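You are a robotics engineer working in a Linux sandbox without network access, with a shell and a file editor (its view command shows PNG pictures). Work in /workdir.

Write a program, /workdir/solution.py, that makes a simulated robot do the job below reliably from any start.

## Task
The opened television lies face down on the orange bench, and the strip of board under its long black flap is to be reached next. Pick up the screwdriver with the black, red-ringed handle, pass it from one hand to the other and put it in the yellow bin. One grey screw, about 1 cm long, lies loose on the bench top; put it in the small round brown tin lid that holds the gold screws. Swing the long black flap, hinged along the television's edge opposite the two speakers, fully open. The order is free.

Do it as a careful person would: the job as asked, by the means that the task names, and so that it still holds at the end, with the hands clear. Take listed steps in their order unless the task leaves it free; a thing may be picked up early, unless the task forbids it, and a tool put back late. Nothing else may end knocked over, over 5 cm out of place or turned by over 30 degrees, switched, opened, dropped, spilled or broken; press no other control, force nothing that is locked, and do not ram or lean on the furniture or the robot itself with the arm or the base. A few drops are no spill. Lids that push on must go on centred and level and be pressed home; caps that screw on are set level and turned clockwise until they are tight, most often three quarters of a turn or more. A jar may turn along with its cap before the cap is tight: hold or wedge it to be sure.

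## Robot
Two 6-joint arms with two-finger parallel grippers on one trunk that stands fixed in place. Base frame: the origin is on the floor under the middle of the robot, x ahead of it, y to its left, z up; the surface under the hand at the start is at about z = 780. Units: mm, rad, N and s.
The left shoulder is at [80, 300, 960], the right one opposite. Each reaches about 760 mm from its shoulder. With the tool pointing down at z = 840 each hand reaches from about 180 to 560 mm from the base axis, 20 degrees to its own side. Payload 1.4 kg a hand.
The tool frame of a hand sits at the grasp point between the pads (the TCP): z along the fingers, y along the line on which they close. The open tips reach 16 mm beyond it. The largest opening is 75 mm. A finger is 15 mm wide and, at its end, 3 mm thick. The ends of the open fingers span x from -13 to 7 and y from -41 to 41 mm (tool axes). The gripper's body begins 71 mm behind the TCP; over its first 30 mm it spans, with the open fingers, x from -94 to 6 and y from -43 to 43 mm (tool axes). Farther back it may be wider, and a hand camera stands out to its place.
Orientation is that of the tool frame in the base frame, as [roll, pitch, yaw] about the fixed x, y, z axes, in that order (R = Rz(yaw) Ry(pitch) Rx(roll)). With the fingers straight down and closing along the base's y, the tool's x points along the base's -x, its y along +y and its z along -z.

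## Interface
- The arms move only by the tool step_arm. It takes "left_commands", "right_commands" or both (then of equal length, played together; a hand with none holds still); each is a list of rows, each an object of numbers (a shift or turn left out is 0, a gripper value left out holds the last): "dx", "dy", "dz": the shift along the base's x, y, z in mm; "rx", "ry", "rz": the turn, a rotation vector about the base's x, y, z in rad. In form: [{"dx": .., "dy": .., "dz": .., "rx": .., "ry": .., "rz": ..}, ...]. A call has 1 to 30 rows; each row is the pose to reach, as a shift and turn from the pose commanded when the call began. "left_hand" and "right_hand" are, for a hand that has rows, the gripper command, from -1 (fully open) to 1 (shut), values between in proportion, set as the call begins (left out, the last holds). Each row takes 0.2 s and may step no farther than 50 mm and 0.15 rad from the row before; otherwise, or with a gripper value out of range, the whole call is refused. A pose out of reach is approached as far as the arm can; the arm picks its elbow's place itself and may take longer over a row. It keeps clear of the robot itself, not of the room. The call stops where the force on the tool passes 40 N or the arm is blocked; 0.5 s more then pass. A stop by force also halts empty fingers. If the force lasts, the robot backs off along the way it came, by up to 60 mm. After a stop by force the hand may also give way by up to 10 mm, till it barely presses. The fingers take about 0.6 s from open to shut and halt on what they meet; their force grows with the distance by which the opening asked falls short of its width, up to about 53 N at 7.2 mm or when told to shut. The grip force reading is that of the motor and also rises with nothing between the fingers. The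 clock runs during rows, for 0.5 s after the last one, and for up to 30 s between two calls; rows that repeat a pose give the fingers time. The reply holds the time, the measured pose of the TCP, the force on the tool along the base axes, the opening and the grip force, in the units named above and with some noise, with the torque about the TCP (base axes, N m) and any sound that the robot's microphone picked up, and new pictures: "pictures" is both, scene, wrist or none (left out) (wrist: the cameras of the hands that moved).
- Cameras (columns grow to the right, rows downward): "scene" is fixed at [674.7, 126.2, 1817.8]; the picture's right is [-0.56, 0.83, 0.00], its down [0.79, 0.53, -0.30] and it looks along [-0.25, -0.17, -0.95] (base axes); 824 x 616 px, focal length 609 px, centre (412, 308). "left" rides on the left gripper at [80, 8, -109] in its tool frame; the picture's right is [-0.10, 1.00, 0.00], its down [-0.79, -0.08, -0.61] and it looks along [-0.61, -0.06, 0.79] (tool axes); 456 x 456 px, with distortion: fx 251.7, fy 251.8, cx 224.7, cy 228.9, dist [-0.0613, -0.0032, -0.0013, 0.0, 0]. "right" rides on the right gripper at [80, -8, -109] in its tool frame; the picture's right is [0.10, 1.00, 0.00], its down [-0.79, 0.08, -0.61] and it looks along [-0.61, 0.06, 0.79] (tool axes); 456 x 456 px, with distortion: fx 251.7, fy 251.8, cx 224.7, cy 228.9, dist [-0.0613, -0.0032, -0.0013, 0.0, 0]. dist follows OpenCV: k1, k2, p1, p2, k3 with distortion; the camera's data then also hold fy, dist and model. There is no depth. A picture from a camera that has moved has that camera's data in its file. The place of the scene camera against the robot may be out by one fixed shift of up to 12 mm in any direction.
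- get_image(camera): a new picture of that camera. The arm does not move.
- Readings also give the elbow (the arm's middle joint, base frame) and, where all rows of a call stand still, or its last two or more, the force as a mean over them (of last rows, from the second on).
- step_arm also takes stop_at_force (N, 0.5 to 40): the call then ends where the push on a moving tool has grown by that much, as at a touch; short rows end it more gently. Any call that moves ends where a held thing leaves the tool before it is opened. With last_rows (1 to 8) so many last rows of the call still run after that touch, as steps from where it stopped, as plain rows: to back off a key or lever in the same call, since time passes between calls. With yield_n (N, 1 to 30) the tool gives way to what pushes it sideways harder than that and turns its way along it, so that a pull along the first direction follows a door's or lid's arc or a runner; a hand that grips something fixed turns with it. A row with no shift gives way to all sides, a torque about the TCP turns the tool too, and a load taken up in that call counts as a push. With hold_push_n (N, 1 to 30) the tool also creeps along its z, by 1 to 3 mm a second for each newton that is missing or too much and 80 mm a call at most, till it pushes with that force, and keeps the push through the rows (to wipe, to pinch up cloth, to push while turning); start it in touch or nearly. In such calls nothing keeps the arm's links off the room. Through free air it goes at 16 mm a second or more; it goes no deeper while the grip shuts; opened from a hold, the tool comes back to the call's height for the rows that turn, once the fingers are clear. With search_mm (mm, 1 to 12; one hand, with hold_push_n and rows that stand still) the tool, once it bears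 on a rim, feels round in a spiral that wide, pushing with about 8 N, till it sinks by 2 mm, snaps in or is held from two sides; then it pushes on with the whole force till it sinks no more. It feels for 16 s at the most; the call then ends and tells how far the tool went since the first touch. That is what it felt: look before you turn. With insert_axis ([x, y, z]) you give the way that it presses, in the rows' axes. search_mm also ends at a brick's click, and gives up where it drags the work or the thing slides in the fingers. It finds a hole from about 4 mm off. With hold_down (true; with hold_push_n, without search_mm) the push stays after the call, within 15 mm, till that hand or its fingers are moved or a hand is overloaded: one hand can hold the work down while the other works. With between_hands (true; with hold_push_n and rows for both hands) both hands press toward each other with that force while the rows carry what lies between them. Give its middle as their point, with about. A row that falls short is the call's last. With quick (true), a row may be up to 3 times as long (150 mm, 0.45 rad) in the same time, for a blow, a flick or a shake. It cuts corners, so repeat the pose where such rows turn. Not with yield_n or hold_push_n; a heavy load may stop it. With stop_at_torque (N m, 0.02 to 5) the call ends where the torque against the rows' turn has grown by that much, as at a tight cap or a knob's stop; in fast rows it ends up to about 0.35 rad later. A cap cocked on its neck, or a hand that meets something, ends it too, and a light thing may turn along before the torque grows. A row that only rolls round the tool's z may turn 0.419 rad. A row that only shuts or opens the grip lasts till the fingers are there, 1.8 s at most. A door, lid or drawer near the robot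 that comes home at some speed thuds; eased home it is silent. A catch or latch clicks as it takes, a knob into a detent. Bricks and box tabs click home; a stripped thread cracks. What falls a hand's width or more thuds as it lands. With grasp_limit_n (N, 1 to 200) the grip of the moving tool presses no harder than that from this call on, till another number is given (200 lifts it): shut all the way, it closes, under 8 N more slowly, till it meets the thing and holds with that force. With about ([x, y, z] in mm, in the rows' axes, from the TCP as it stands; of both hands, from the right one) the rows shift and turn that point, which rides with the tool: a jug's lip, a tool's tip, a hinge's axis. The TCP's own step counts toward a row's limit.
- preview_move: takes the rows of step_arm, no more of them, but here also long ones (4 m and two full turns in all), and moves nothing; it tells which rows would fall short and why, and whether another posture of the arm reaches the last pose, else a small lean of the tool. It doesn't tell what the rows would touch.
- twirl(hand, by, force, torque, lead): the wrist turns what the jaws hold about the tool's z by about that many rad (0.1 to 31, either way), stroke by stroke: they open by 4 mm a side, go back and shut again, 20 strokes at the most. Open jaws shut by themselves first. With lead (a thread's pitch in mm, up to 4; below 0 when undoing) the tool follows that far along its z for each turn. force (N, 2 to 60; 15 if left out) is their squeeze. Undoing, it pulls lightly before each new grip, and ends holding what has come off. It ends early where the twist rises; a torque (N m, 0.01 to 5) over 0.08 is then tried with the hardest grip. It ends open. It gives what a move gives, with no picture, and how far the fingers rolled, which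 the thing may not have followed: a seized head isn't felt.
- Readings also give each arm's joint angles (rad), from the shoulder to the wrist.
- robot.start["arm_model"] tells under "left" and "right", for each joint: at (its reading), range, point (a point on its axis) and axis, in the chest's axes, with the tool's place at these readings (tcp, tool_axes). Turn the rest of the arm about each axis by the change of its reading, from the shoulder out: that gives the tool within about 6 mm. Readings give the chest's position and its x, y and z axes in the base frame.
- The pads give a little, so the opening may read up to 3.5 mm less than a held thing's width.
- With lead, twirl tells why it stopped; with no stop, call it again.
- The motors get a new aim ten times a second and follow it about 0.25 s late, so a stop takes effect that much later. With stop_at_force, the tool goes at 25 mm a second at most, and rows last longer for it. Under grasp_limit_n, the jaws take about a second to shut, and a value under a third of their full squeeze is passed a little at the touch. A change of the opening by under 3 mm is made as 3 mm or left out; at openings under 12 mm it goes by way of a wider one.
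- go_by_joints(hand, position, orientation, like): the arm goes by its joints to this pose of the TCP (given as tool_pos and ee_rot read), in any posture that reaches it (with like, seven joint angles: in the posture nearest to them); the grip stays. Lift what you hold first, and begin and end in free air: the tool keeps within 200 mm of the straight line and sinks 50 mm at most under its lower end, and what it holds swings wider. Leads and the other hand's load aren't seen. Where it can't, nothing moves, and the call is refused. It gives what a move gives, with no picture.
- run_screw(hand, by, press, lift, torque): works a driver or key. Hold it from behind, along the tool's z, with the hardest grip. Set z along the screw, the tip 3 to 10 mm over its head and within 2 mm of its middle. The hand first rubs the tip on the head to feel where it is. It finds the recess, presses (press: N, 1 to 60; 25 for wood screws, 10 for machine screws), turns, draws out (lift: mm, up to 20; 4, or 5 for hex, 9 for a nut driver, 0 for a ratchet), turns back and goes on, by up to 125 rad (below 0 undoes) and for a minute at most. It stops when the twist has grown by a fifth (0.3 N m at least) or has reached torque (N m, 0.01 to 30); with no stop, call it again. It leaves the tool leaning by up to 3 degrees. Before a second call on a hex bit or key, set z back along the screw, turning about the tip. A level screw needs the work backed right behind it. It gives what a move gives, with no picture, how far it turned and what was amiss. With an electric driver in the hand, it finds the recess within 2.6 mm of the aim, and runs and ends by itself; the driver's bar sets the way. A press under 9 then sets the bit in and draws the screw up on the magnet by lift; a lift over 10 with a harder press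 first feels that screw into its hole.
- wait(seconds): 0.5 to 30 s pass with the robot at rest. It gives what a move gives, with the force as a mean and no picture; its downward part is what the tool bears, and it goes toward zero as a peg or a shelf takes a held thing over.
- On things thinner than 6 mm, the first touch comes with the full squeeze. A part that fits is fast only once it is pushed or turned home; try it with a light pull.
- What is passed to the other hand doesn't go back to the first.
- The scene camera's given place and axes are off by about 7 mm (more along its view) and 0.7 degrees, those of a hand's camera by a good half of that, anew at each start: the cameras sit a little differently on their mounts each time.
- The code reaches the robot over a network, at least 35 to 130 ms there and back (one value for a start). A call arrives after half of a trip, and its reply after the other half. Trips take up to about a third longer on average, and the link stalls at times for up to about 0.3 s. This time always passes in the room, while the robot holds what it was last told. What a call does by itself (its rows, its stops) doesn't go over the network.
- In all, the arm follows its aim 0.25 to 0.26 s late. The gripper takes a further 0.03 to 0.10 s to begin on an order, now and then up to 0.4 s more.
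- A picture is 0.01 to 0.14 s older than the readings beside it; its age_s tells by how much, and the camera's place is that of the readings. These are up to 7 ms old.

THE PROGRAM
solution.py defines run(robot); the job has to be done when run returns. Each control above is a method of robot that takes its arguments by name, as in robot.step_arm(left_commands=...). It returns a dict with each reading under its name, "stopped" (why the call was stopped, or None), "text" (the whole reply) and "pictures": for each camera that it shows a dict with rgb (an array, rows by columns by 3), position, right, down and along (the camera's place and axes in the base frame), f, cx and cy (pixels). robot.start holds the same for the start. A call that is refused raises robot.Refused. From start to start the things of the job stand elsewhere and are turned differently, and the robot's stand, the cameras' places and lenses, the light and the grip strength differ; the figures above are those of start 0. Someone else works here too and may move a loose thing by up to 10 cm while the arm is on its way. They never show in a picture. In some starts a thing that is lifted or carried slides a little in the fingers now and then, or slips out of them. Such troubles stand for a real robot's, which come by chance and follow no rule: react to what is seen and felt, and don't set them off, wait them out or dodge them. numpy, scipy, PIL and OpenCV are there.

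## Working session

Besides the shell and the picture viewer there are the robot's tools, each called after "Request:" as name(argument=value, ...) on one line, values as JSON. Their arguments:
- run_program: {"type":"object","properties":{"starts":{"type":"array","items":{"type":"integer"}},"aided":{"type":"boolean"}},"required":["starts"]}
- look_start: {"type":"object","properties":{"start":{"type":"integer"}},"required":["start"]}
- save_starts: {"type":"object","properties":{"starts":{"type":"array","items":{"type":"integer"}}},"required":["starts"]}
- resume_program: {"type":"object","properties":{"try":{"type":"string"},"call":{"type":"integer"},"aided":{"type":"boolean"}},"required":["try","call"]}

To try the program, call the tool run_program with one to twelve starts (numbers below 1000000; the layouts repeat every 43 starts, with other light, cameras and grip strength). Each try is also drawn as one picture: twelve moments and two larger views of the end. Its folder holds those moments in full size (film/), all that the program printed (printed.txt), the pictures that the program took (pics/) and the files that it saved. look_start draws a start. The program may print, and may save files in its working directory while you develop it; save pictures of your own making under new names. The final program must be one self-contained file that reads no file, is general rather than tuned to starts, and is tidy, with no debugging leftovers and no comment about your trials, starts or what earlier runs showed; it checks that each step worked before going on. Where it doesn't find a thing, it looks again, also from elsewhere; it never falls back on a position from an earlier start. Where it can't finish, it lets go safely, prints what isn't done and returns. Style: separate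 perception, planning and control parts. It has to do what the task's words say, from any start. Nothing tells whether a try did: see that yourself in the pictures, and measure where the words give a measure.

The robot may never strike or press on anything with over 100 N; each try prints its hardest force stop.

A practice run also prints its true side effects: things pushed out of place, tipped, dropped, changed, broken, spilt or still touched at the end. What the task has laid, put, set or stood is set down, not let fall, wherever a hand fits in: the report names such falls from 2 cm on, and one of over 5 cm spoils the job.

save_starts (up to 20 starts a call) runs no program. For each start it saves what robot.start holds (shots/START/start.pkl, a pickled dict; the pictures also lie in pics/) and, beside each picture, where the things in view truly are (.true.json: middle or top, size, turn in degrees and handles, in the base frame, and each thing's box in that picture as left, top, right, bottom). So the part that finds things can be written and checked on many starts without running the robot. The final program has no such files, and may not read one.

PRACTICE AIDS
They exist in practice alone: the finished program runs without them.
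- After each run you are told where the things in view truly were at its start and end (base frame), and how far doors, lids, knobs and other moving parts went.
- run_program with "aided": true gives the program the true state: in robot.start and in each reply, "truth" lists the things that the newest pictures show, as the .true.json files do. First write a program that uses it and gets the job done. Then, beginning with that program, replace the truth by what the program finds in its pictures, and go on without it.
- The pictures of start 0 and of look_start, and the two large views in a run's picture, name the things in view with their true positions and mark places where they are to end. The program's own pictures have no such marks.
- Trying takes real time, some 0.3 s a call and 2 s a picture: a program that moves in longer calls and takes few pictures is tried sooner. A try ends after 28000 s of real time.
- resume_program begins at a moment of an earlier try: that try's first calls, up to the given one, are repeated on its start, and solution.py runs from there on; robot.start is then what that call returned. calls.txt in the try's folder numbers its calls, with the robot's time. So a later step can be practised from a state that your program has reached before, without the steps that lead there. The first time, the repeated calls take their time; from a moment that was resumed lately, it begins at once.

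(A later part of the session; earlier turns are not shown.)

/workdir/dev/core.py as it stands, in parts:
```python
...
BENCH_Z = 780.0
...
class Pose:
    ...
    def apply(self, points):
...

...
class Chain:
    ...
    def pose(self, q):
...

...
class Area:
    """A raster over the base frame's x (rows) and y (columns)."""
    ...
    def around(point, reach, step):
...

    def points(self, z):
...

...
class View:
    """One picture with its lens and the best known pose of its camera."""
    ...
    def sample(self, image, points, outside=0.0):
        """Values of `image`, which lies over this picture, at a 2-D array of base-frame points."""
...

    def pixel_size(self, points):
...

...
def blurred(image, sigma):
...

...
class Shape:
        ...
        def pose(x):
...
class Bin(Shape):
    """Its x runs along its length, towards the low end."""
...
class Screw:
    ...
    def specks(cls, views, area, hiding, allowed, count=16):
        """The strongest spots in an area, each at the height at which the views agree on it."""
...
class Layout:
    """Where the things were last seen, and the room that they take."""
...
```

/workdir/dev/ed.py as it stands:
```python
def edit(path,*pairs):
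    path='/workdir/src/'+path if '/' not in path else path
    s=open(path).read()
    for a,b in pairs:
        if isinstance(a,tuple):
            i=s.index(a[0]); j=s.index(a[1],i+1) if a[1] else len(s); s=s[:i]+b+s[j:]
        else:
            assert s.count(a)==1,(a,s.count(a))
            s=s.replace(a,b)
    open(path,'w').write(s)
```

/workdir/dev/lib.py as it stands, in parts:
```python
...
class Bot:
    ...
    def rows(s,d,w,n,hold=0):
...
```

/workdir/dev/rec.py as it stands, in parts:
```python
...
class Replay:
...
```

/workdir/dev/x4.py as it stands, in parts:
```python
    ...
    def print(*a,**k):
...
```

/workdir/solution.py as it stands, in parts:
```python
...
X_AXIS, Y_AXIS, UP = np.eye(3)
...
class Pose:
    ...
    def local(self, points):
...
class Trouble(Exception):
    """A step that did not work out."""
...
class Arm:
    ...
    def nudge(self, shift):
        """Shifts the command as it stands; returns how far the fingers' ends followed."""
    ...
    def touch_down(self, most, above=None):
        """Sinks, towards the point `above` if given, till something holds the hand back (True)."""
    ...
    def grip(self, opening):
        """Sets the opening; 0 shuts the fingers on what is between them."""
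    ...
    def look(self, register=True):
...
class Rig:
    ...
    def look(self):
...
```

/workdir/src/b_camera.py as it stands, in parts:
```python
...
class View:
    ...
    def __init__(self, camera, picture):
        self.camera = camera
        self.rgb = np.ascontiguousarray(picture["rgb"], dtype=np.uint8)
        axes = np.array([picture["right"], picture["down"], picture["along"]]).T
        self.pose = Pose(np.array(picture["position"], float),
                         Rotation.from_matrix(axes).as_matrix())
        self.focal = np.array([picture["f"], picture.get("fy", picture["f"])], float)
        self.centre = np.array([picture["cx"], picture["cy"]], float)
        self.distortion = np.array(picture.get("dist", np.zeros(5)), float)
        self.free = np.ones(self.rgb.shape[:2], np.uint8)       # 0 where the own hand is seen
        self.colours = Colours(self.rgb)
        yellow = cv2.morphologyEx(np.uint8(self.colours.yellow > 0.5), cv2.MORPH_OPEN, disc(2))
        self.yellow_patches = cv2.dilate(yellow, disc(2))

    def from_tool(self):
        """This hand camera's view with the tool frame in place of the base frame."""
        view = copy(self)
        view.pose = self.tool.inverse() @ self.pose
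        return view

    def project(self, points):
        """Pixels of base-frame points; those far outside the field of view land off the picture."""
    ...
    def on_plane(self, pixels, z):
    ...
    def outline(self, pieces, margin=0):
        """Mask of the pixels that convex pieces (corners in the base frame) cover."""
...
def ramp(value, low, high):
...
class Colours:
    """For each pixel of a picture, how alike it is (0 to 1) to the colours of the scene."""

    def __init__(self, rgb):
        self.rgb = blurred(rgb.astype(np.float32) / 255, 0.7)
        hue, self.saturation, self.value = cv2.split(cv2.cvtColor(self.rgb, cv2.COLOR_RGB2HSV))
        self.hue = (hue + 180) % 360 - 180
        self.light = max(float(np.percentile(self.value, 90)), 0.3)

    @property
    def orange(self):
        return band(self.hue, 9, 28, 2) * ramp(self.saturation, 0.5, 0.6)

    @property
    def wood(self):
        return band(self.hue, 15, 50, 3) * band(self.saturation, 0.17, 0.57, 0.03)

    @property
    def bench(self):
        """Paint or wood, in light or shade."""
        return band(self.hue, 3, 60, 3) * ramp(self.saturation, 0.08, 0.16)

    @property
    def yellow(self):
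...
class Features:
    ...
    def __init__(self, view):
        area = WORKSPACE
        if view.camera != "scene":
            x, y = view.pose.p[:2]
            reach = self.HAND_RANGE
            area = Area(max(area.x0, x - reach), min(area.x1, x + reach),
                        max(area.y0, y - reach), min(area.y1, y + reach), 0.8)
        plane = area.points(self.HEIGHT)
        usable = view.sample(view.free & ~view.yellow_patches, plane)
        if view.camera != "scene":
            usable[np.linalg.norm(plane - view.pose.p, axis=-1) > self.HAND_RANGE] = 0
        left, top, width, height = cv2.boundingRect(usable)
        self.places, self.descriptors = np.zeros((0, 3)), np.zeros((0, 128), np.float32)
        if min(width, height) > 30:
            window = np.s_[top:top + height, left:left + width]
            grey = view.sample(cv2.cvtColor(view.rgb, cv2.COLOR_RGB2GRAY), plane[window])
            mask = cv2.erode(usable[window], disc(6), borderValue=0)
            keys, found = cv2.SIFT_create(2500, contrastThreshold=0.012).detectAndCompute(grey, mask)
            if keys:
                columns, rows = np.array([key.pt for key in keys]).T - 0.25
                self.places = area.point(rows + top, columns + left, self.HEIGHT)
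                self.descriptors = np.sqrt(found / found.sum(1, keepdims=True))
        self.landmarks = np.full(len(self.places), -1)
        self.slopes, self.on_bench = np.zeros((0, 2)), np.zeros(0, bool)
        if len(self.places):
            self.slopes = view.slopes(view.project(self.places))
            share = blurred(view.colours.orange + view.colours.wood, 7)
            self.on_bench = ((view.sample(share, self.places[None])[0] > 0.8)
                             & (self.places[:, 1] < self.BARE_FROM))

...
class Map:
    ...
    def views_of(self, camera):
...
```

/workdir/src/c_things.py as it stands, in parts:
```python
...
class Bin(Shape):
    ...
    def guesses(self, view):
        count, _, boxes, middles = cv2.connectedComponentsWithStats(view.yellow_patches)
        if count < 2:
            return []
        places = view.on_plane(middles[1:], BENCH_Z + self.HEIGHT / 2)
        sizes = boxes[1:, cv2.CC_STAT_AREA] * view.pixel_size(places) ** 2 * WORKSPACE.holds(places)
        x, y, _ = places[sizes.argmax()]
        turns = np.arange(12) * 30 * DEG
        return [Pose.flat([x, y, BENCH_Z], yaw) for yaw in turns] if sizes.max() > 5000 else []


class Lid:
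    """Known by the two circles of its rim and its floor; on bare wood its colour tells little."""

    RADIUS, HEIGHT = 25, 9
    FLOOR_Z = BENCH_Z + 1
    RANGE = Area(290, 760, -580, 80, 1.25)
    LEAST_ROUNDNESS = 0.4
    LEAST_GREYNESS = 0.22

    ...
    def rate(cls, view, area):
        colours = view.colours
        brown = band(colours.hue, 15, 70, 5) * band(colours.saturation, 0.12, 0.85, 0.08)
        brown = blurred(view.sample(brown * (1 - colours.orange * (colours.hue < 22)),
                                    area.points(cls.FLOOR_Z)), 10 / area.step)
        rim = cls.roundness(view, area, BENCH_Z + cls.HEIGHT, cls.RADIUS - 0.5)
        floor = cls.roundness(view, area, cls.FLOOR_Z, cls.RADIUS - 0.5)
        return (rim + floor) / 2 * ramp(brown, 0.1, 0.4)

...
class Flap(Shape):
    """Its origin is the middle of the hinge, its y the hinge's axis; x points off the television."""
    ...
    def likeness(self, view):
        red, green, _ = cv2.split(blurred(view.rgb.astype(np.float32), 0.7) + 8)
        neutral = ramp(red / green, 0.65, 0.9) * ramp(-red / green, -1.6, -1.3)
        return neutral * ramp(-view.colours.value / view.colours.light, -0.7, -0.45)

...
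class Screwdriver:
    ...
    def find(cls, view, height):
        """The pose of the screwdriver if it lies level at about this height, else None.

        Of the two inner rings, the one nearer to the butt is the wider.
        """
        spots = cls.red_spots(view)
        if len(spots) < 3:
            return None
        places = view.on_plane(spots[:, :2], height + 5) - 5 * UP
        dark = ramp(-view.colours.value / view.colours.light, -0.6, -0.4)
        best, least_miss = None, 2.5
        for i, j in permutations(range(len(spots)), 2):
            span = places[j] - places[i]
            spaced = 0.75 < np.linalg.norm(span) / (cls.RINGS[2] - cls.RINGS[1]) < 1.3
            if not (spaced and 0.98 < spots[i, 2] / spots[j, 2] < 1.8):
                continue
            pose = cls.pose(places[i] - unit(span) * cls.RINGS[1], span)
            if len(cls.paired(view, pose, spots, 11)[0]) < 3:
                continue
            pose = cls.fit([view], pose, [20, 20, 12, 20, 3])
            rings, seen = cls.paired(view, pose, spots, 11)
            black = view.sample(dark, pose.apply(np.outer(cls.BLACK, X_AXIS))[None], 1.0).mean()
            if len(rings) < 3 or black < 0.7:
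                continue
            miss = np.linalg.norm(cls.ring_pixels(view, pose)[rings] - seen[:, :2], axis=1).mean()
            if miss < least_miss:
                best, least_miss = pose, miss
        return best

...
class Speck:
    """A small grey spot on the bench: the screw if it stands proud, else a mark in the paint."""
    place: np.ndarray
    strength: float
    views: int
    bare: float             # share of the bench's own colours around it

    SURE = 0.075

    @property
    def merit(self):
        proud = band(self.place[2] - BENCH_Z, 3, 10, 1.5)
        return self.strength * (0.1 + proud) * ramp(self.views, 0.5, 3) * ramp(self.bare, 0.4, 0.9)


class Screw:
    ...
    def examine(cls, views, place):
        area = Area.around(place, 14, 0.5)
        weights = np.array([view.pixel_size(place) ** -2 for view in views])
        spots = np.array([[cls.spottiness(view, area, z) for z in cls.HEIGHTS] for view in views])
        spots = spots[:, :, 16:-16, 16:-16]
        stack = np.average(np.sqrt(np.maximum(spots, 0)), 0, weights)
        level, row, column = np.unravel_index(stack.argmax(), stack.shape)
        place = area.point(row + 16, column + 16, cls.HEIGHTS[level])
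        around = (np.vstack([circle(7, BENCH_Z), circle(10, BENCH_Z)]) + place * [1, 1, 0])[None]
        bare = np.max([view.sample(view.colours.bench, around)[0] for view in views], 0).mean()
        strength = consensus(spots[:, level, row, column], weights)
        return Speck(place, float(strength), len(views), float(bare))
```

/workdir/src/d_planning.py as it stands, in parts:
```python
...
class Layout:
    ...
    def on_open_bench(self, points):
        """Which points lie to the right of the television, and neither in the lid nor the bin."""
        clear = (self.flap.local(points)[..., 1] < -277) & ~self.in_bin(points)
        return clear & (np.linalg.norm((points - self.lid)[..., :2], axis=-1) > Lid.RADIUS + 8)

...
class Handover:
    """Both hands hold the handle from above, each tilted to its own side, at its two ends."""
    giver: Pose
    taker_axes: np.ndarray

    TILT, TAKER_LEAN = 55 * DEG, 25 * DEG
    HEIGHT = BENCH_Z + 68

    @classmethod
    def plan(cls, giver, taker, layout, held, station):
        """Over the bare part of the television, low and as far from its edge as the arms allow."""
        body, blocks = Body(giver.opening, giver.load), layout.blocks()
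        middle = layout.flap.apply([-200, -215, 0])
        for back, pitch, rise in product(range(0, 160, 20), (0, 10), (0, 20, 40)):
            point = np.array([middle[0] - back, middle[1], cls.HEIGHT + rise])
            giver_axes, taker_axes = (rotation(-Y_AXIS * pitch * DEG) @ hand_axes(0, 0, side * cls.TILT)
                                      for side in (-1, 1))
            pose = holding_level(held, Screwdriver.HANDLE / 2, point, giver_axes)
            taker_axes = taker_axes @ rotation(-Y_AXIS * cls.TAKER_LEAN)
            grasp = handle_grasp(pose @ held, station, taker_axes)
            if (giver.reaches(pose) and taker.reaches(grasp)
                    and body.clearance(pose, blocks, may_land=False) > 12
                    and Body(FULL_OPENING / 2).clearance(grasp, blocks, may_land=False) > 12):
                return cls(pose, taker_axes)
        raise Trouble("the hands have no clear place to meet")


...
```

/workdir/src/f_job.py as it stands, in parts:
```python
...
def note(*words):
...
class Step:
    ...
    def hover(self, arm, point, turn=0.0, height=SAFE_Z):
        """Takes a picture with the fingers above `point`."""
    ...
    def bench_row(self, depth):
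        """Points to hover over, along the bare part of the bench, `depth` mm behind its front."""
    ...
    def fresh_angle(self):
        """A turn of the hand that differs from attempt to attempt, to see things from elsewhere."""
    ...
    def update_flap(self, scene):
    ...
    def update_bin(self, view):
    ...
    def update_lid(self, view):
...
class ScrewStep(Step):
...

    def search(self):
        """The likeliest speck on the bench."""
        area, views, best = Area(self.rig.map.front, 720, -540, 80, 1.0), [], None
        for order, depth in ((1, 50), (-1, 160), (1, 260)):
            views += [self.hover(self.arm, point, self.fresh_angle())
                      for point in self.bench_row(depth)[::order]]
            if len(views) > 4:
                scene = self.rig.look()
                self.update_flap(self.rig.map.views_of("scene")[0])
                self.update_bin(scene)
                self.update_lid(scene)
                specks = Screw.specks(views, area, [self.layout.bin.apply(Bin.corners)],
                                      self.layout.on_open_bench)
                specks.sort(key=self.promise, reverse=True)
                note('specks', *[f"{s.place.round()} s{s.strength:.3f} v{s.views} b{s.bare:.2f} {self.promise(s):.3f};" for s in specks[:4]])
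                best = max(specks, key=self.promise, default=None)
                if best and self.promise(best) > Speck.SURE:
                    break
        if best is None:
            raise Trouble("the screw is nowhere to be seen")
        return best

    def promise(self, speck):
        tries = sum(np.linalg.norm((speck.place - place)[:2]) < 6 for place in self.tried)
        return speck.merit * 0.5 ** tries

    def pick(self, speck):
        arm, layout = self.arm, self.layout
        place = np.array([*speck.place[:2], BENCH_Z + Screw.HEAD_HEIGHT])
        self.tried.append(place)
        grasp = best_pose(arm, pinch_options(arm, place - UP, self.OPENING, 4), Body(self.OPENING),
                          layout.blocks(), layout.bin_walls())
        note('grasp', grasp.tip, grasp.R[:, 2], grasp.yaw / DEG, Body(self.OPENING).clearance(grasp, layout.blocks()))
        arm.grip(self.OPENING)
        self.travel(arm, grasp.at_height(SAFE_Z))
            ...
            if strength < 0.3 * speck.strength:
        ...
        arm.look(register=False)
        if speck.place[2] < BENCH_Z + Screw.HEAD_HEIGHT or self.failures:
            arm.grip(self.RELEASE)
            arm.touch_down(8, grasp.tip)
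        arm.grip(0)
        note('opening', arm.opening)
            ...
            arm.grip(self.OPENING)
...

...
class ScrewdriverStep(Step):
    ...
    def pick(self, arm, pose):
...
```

```bash
cd /workdir; cat > dev/spset.py <<'EOF'
import sys,pickle,glob; sys.path.insert(0,'/workdir/dev')
from core import *
def load(f,n=None):
    d=pickle.load(open(f,'rb')); V=[]
    for e in d['views'][:n]:
        v=View('right',e['pic']); v.free=e['free']; V.append(v)
    L=Layout(); L.flap=Pose(*d['flap']); L.bin=Pose(*d['bin']); L.lid=d['lid']
    return V,L,Area(d['front'],720,-540,80,1.0),d['place']
FILES=sorted(glob.glob('/workdir/dev/sp/*.pkl'))
EOF
cat > dev/d35.py <<'EOF'
"candidates of every search, with the views that see them"
from spset import *
out={}
for f in FILES[int(sys.argv[1])::2]:
    V,L,A,truth=load(f,8); ex=Screw.examine.__func__; rec=[]
    def examine(cls,views,place):
        s=ex(cls,views,place); rec.append((s.place,s.strength,s.bare,s.merit,[V.index(v) for v in views],bool(np.linalg.norm((s.place-truth)[:2])<5))); return s
    Screw.examine=classmethod(examine); Screw.specks(V,A,[L.bin.apply(Bin.corners)],L.on_open_bench,24); Screw.examine=classmethod(ex)
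    out[f]=rec
pickle.dump(out,open(f'/workdir/dev/cand{sys.argv[1]}.pkl','wb'))
EOF
cd dev; time (python3 d35.py 0 & python3 d35.py 1; wait); cat > d36.py <<'EOF'
from spset import *
C={**pickle.load(open('cand0.pkl','rb')),**pickle.load(open('cand1.pkl','rb'))}
def relief(views,place,sig=1.0):
    area=Area.around(place,20,0.5); P=area.points(BENCH_Z)
    patches=np.array([v.sample(np.log(v.rgb.astype(np.float32)+12),P) for v in views])
    w=np.array([v.pixel_size(place)**-2 for v in views]); px=w**-.5
    patches=np.array([blurred(p,np.sqrt(max(sig**2-(.5*s)**2,.1))/.5)-cv2.medianBlur(np.uint8(p*40),41)/np.float32(40) for p,s in zip(patches,px)])
    flat=np.median(patches,0); r=np.linalg.norm(patches-flat,axis=-1); out=[]; ring=[]
    for v,res in zip(views,r):
        head=v.pose.p+(place-v.pose.p)*(v.pose.p[2]-BENCH_Z)/(v.pose.p[2]-place[2])
        d=np.linalg.norm(P-head,axis=-1); out.append(res[d<2.8].mean()); ring.append(np.percentile(res[(d>7)&(d<12)],75))
    d=np.linalg.norm((P-place)[...,:2],axis=-1); f=np.linalg.norm(flat,axis=-1)
    return np.average(out,weights=w),np.average(ring,weights=w),np.percentile(f[(d>5)&(d<9)],92),f[d<3].max()
T=[]
for f in FILES:
    V,L,A,truth=load(f,8); rows=[]
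    for p,s,b,mer,idx,ok in C[f]:
        if len(idx)<2: continue
        rows.append((ok,mer,s,p[2]-780,len(idx),b,*relief([V[i] for i in idx],p),p[0],p[1]))
    T.append((f.split('/')[-1][:-4],np.array(rows,float)))
pickle.dump(T,open('tab.pkl','wb'))
for n,R in T:
    t=R[R[:,0]>0]; F=R[R[:,0]==0]; F=F[np.argsort(-F[:,1])[:2]]
    fm=lambda r:'m%.3f z%2.0f v%d rel%.2f ring%.2f flat%.2f/%.2f'%(r[1],r[3],r[4],*r[6:10])
    print(n[1:].replace('start',''),fm(t[t[:,1].argmax()]) if len(t) else 'none','|',*[fm(r)+' |' for r in F[:1]])
EOF
python3 d36.py
```

```text
18_0 m0.179 z 6 v6 rel0.19 ring0.05 flat0.17/0.34 | m0.018 z 4 v5 rel0.03 ring0.12 flat0.42/0.13 |
18_1 m0.040 z 9 v3 rel0.08 ring0.02 flat0.09/0.31 | m0.005 z 3 v5 rel0.32 ring0.23 flat0.39/0.61 |
18_21 m0.194 z 6 v6 rel0.24 ring0.03 flat0.31/0.52 | m0.007 z11 v3 rel0.21 ring0.04 flat0.74/0.61 |
18_26 m0.229 z 5 v6 rel0.19 ring0.02 flat0.12/0.44 | m0.013 z 4 v3 rel0.03 ring0.02 flat0.30/0.89 |
18_7 m0.054 z 8 v4 rel0.16 ring0.06 flat0.61/0.18 | m0.012 z 3 v3 rel0.33 ring0.14 flat0.84/1.00 |
18_9 m0.199 z 6 v4 rel0.18 ring0.07 flat0.45/0.34 | m0.004 z 3 v2 rel0.01 ring0.02 flat0.33/0.90 |
19_0 m0.185 z 6 v6 rel0.17 ring0.04 flat0.16/0.33 | m0.018 z 4 v5 rel0.03 ring0.09 flat0.46/0.13 |
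19_10 m0.033 z 7 v3 rel0.10 ring0.04 flat0.23/0.45 | m0.026 z 4 v2 rel0.03 ring0.03 flat0.63/0.70 |
19_11 m0.028 z 8 v3 rel0.11 ring0.03 flat0.21/0.34 | m0.004 z 1 v3 rel0.05 ring0.02 flat0.44/0.75 |
19_16 m0.205 z 5 v6 rel0.22 ring0.03 flat0.20/0.66 | m0.003 z 0 v3 rel0.02 ring0.02 flat0.27/0.53 |
19_24 m0.082 z 6 v3 rel0.15 ring0.02 flat0.13/0.27 | m0.004 z 1 v4 rel0.02 ring0.02 flat0.28/0.55 |
19_5 m0.266 z 6 v5 rel0.24 ring0.03 flat0.11/0.53 | m0.003 z 0 v3 rel0.02 ring0.02 flat0.26/0.52 |
20_12 m0.188 z 4 v6 rel0.15 ring0.03 flat0.09/0.41 | m0.008 z 3 v3 rel0.03 ring0.02 flat0.33/0.88 |
20_17 m0.037 z 7 v3 rel0.10 ring0.04 flat0.12/0.25 | m0.018 z 7 v3 rel0.05 ring0.10 flat0.47/0.38 |
20_23 m0.066 z 7 v3 rel0.11 ring0.03 flat0.19/0.16 | m0.004 z-1 v3 rel0.02 ring0.02 flat0.28/0.52 |
20_27 m0.252 z 6 v4 rel0.16 ring0.03 flat0.18/0.44 | m0.008 z 3 v3 rel0.02 ring0.02 flat0.33/0.96 |
20_45 m0.218 z 5 v6 rel0.22 ring0.04 flat0.14/0.52 | m0.021 z 5 v3 rel0.09 ring0.23 flat0.47/0.43 |
20_47 m0.232 z 5 v5 rel0.19 ring0.03 flat0.13/0.48 | m0.010 z 6 v5 rel0.05 ring0.03 flat0.49/0.56 |
20_56 m0.246 z 5 v6 rel0.24 ring0.03 flat0.14/0.76 | m0.010 z 5 v3 rel0.03 ring0.02 flat0.35/0.97 |
20_57 m0.049 z 6 v3 rel0.08 ring0.04 flat0.14/0.15 | m0.003 z 0 v4 rel0.03 ring0.02 flat0.26/0.48 |
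21_45 m0.214 z 5 v6 rel0.19 ring0.03 flat0.14/0.49 | m0.009 z 9 v3 rel0.03 ring0.04 flat0.13/0.03 |
21_56 m0.249 z 5 v6 rel0.22 ring0.03 flat0.14/0.94 | m0.013 z 5 v3 rel0.03 ring0.02 flat0.35/0.97 |
21_58 m0.251 z 6 v5 rel0.23 ring0.04 flat0.18/0.47 | m0.014 z 5 v3 rel0.02 ring0.02 flat0.27/0.94 |
21_61 m0.061 z 7 v6 rel0.21 ring0.07 flat0.72/0.27 | m0.011 z 8 v3 rel0.14 ring0.44 flat0.78/0.93 |
21_62 m0.190 z 5 v6 rel0.19 ring0.04 flat0.19/0.45 | m0.004 z-1 v3 rel0.06 ring0.13 flat0.38/0.43 |
21_63 m0.192 z 5 v7 rel0.24 ring0.03 flat0.18/0.61 | m0.009 z 6 v3 rel0.03 ring0.03 flat0.53/0.17 |
21_65 m0.046 z 7 v5 rel0.11 ring0.03 flat0.11/0.21 | m0.007 z 3 v3 rel0.06 ring0.03 flat0.26/0.85 |
21_71 m0.061 z 8 v4 rel0.14 ring0.03 flat0.31/0.38 | m0.009 z 3 v3 rel0.03 ring0.03 flat0.28/0.96 |
22_46 m0.146 z 6 v5 rel0.23 ring0.10 flat0.54/0.68 | m0.007 z 5 v4 rel0.03 ring0.05 flat0.33/0.27 |
22_49 m0.234 z 5 v3 rel0.19 ring0.05 flat0.22/0.43 | m0.017 z 6 v4 rel0.23 ring0.30 flat0.67/0.77 |
22_50 m0.080 z 7 v5 rel0.16 ring0.06 flat0.67/0.32 | m0.007 z 3 v2 rel0.01 ring0.02 flat0.12/0.94 |
22_51 m0.086 z 7 v3 rel0.13 ring0.02 flat0.10/0.22 | m0.011 z 3 v3 rel0.13 ring0.08 flat0.30/0.42 |
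22_62 m0.200 z 5 v6 rel0.20 ring0.03 flat0.17/0.46 | m0.012 z 5 v3 rel0.10 ring0.08 flat0.11/0.20 |
22_71 m0.044 z 9 v4 rel0.18 ring0.03 flat0.30/0.47 | m0.011 z 6 v2 rel0.08 ring0.02 flat0.27/0.46 |
23_49 m0.226 z 5 v3 rel0.25 ring0.06 flat0.23/0.44 | m0.024 z 5 v3 rel0.15 ring0.23 flat0.44/0.45 |
23_51 m0.082 z 5 v4 rel0.12 ring0.05 flat0.11/0.21 | m0.004 z 2 v3 rel0.14 ring0.08 flat0.28/0.41 |
23_52 m0.234 z 6 v4 rel0.18 ring0.11 flat0.76/0.39 | m0.003 z 7 v6 rel0.26 ring0.26 flat0.67/0.78 |
23_54 m0.027 z 5 v3 rel0.09 ring0.05 flat0.22/0.34 | m0.005 z10 v5 rel0.29 ring0.31 flat0.70/0.56 |
23_55 m0.197 z 4 v6 rel0.21 ring0.03 flat0.10/0.45 | m0.034 z 3 v4 rel0.06 ring0.07 flat0.53/0.42 |
real	0m51.418s
user	1m37.356s
sys	0m1.432s
```

```bash
cd /workdir; python3 - <<'EOF'
import sys; sys.path.insert(0,'dev')
from ed import edit
edit('b_camera.py',
("""        self.colours = Colours(self.rgb)
""",""),
("""    def from_tool(self):""","""    @property
    def colours(self):
        return Colours(self.rgb)

    def from_tool(self):"""),
("""            share = blurred(view.colours.orange + view.colours.wood, 7)
""","""            colours = view.colours
            share = blurred(colours.orange + colours.wood, 7)
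"""),
("""    @property
    def teal(self):""","""    @property
    def brightness(self):
        return self.value / self.light

    @property
    def teal(self):"""))
edit('c_things.py',
("ramp(-view.colours.value / view.colours.light, -0.7, -0.45)","ramp(-view.colours.brightness, -0.7, -0.45)"),
("ramp(-view.colours.value / view.colours.light, -0.6, -0.4)","ramp(-view.colours.brightness, -0.6, -0.4)"),
("""        return [Pose.flat([x, y, BENCH_Z], yaw) for yaw in turns] if sizes.max() > 5000 else []
""",'''        return [Pose.flat([x, y, BENCH_Z], yaw) for yaw in turns] if sizes.max() > 5000 else []

    def find(self, view, expected=None):
        """An arm may hide part of it, so a pose far from the expected one must cover more yellow."""
        pose = super().find(view, expected)
        if pose is None or expected is None or np.linalg.norm(pose.p - expected.p) < 8:
            return pose
        new, old = ((view.outline([p.apply(self.corners)], 2) & view.yellow_patches).sum()
                    for p in (pose, expected))
        return pose if new > 1.02 * old else expected
'''),
("""    bare: float             # share of the bench's own colours around it

    SURE = 0.075
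""","""    bare: float             # share of the bench's own colours around it
    relief: float

    LIKELY, SURE = 0.01, 0.1
"""),
("""        return self.strength * (0.1 + proud) * ramp(self.views, 0.5, 3) * ramp(self.bare, 0.4, 0.9)
""","""        return (self.strength * (0.1 + proud) * (0.1 + 0.9 * ramp(self.relief, 0.01, 0.06))
                * ramp(self.views, 0.5, 3) * ramp(self.bare, 0.4, 0.9))
"""),
("""    @classmethod
    def examine(cls, views, place):""",'''    @classmethod
    def relief(cls, views, weights, place):
        """How much more the views differ about the bench behind a spot than about that around it."""
        points, patches = Area.around(place, 20, 0.5).points(BENCH_Z), []
        for view in views:
            patch = view.sample(np.log(view.rgb.astype(np.float32) + 12), points)
            blur = np.sqrt(max(4 - view.pixel_size(place) ** 2, 0.4))
            patches.append(blurred(patch, blur) - cv2.medianBlur(np.uint8(40 * patch), 41) / 40)
        excess = []
        for view, odd in zip(views, np.linalg.norm(patches - np.median(patches, 0), axis=-1)):
            apart = np.linalg.norm(points - view.on_plane(view.project(place), BENCH_Z), axis=-1)
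            excess.append(odd[apart < 2.8].mean() - np.percentile(odd[(apart > 7) & (apart < 12)], 75))
        return float(np.average(excess, weights=weights))

    @classmethod
    def examine(cls, views, place):'''),
("return Speck(place, float(strength), len(views), float(bare))","return Speck(place, float(strength), len(views), float(bare), cls.relief(views, weights, place))"))
edit('d_planning.py',("(self.flap.local(points)[..., 1] < -277)","(self.flap.local(points)[..., 1] < Flap.SIDE - 10)"))
edit('f_job.py',
(("    def search(self):","    def promise"),'''    def search(self):
        """The likeliest speck on the bench. Doubtful ones get a closer look from two sides."""
        rows = [self.bench_row(50), self.bench_row(160)[::-1], self.bench_row(260)]
        views = [self.hover(self.arm, point, self.fresh_angle())
                 for row in rows[:2 + self.failures % 2] for point in row]
        scene = self.rig.look()
        self.update_flap(self.rig.map.views_of("scene")[0])
        self.update_bin(scene)
        self.update_lid(scene)
        best, visited = self.likeliest(views), []
        while best.merit < Speck.SURE and len(visited) < 4 and not self.count_near(best, visited):
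            visited.append(best.place)
            views += [self.hover(self.arm, best.place + aside * Y_AXIS, turn)
                      for aside, turn in ((-35, -30), (35, 30))]
            best = self.likeliest(views)
        if best.merit < Speck.LIKELY / (1 + self.failures / 3):
            raise Trouble("the screw is nowhere to be seen")
        return best

    def likeliest(self, views):
        specks = Screw.specks(views, Area(self.rig.map.front, 720, -540, 80, 1.0),
                              [self.layout.bin.apply(Bin.corners)], self.layout.on_open_bench)
        note('specks', *[f"{s.place.round()} s{s.strength:.3f} v{s.views} r{s.relief:.2f} {s.merit:.3f};" for s in sorted(specks, key=lambda s: -s.merit)[:3]])
        return max(specks, key=lambda speck: speck.merit * 0.6 ** self.count_near(speck, self.tried))

    @staticmethod
    def count_near(speck, places):
        return sum(np.linalg.norm((speck.place - place)[:2]) < 6 for place in places)

'''),
(("    def promise","    def pick(self, speck)"),""),
("""        if speck.place[2] < BENCH_Z + Screw.HEAD_HEIGHT or self.failures:
            arm.grip(self.RELEASE)
            arm.touch_down(8, grasp.tip)
""","""        if self.failures:               # it may lie on its side by now, lower than it stood
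            arm.grip(self.RELEASE)
            arm.nudge(-3 * UP)
"""))
EOF
dev/build.sh dev/x4.py; cat > dev/d37.py <<'EOF'
from spset import *
import time
for f in FILES[int(sys.argv[1])::2]:
    V,L,A,truth=load(f); t=time.time(); S=Screw.specks(V,A,[L.bin.apply(Bin.corners)],L.on_open_bench)
    ok=[s for s in S if np.linalg.norm((s.place-truth)[:2])<5]; no=[s for s in S if s not in ok] if 0 else [s for s in S if np.linalg.norm((s.place-truth)[:2])>=9]
    print(f.split('/')[-1][1:-4].replace('start',''),len(V),'%.3f/%.3f'%(max(s.merit for s in ok),max(s.merit for s in no)),'%.0fs'%(time.time()-t),end='; ')
EOF
cd dev; python3 d37.py 0 > /tmp/a & python3 d37.py 1 >/tmp/b; wait; cat /tmp/a /tmp/b; cat > d38.py <<'EOF'
import sys,types,resource; sys.path.insert(0,'/workdir/dev')
from rec import Replay
run=sys.argv[1]; src=open(f'/workdir/runs/{run}/solution.py').read().split("\nimport sys")[0]
m=types.ModuleType('old'); sys.modules['old']=m; exec(src,m.__dict__); m.note=lambda *a:None; m.print=lambda *a,**k:None
r=Replay(f'/workdir/runs/{run}/log.pkl'); print(resource.getrusage(0).ru_maxrss/1e3)
try: m.run(r)
except r.End: pass
print(r.i,resource.getrusage(0).ru_maxrss/1e3,resource.getrusage(0).ru_utime)
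EOF
echo; python3 d38.py 021_start71
```

```text
18_0 8 0.179/0.002 3s; 18_21 8 0.194/0.007 2s; 18_7 12 0.054/0.034 3s; 19_0 8 0.185/0.002 3s; 19_11 12 0.028/0.016 3s; 19_24 8 0.082/0.002 2s; 20_12 8 0.188/0.001 2s; 20_23 12 0.066/0.000 3s; 20_45 8 0.218/0.001 2s; 20_56 8 0.246/0.001 2s; 21_45 8 0.214/0.001 2s; 21_58 8 0.251/0.001 2s; 21_62 8 0.190/0.000 2s; 21_65 12 0.046/0.003 3s; 22_46 8 0.146/0.001 2s; 22_50 8 0.080/0.003 2s; 22_62 8 0.200/0.001 2s; 23_49 12 0.226/0.016 3s; 23_52 8 0.234/0.001 2s; 23_55 8 0.197/0.008 2s; 18_1 12 0.036/0.002 3s; 18_26 8 0.229/0.004 3s; 18_9 8 0.199/0.002 2s; 19_10 12 0.029/0.001 3s; 19_16 8 0.205/0.001 2s; 19_5 8 0.266/0.001 2s; 20_17 12 0.037/0.004 3s; 20_27 8 0.252/0.005 2s; 20_47 8 0.232/0.003 3s; 20_57 12 0.037/0.000 3s; 21_56 8 0.249/0.001 2s; 21_61 12 0.061/0.009 3s; 21_63 8 0.192/0.000 3s; 21_71 12 0.061/0.005 3s; 22_49 12 0.234/0.008 3s; 22_51 8 0.086/0.010 2s; 22_71 12 0.044/0.003 3s; 23_51 8 0.082/0.004 2s; 23_54 12 0.014/0.004 2s; 
146.136
194 522.436 51.617353
```

```bash
cd /workdir; ls; ls dev; cat dev/build.sh; wc -l src/*.py; cat dev/queue.txt
```

```text
__pycache__
dev
pics
runs
shots
solution.py
src
start0
v
__pycache__
ba.py
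ba2.py
build.sh
cache.py
calls.py
cand0.pkl
cand1.pkl
core.py
crop.py
d1.py
d10.py
d11.py
d12.py
d13.py
d14.py
d15.py
d16.py
d17.py
d18.py
d19.py
d2.py
d20.py
d21.py
d22.py
d23.py
d24.py
d25.py
d26.py
d27.py
d28.py
d29.py
d3.py
d30.py
d31.py
d32.py
d33.py
d34.py
d35.py
d36.py
d37.py
d38.py
d4.py
d5.py
d6.py
d7.py
d8.py
d8b.py
d9.py
ed.py
geo.py
kin.py
lib.py
lidpics.py
lidset.pkl
lidset.py
lidtop.py
logpic.py
map1.pkl
map15.pkl
map16.pkl
map25.pkl
map2b.pkl
map3.pkl
map7.pkl
map8.pkl
map9.pkl
mont.py
mounts.pkl
queue.txt
rec.py
sd
sol_x3.py
sp
spset.py
summ.sh
sv
sv.py
tab.pkl
tab.py
x1.py
x2.py
x3.py
x4.py
x_survey.py
#!/bin/bash
# usage: build.sh [extra files appended after src]
cd /workdir; cat src/*.py > dev/core.py; cat dev/core.py "$@" > solution.py; python3 -m py_compile solution.py
   207 src/a_geometry.py
   499 src/b_camera.py
   449 src/c_things.py
   257 src/d_planning.py
   226 src/e_control.py
   594 src/f_job.py
  2232 total
```

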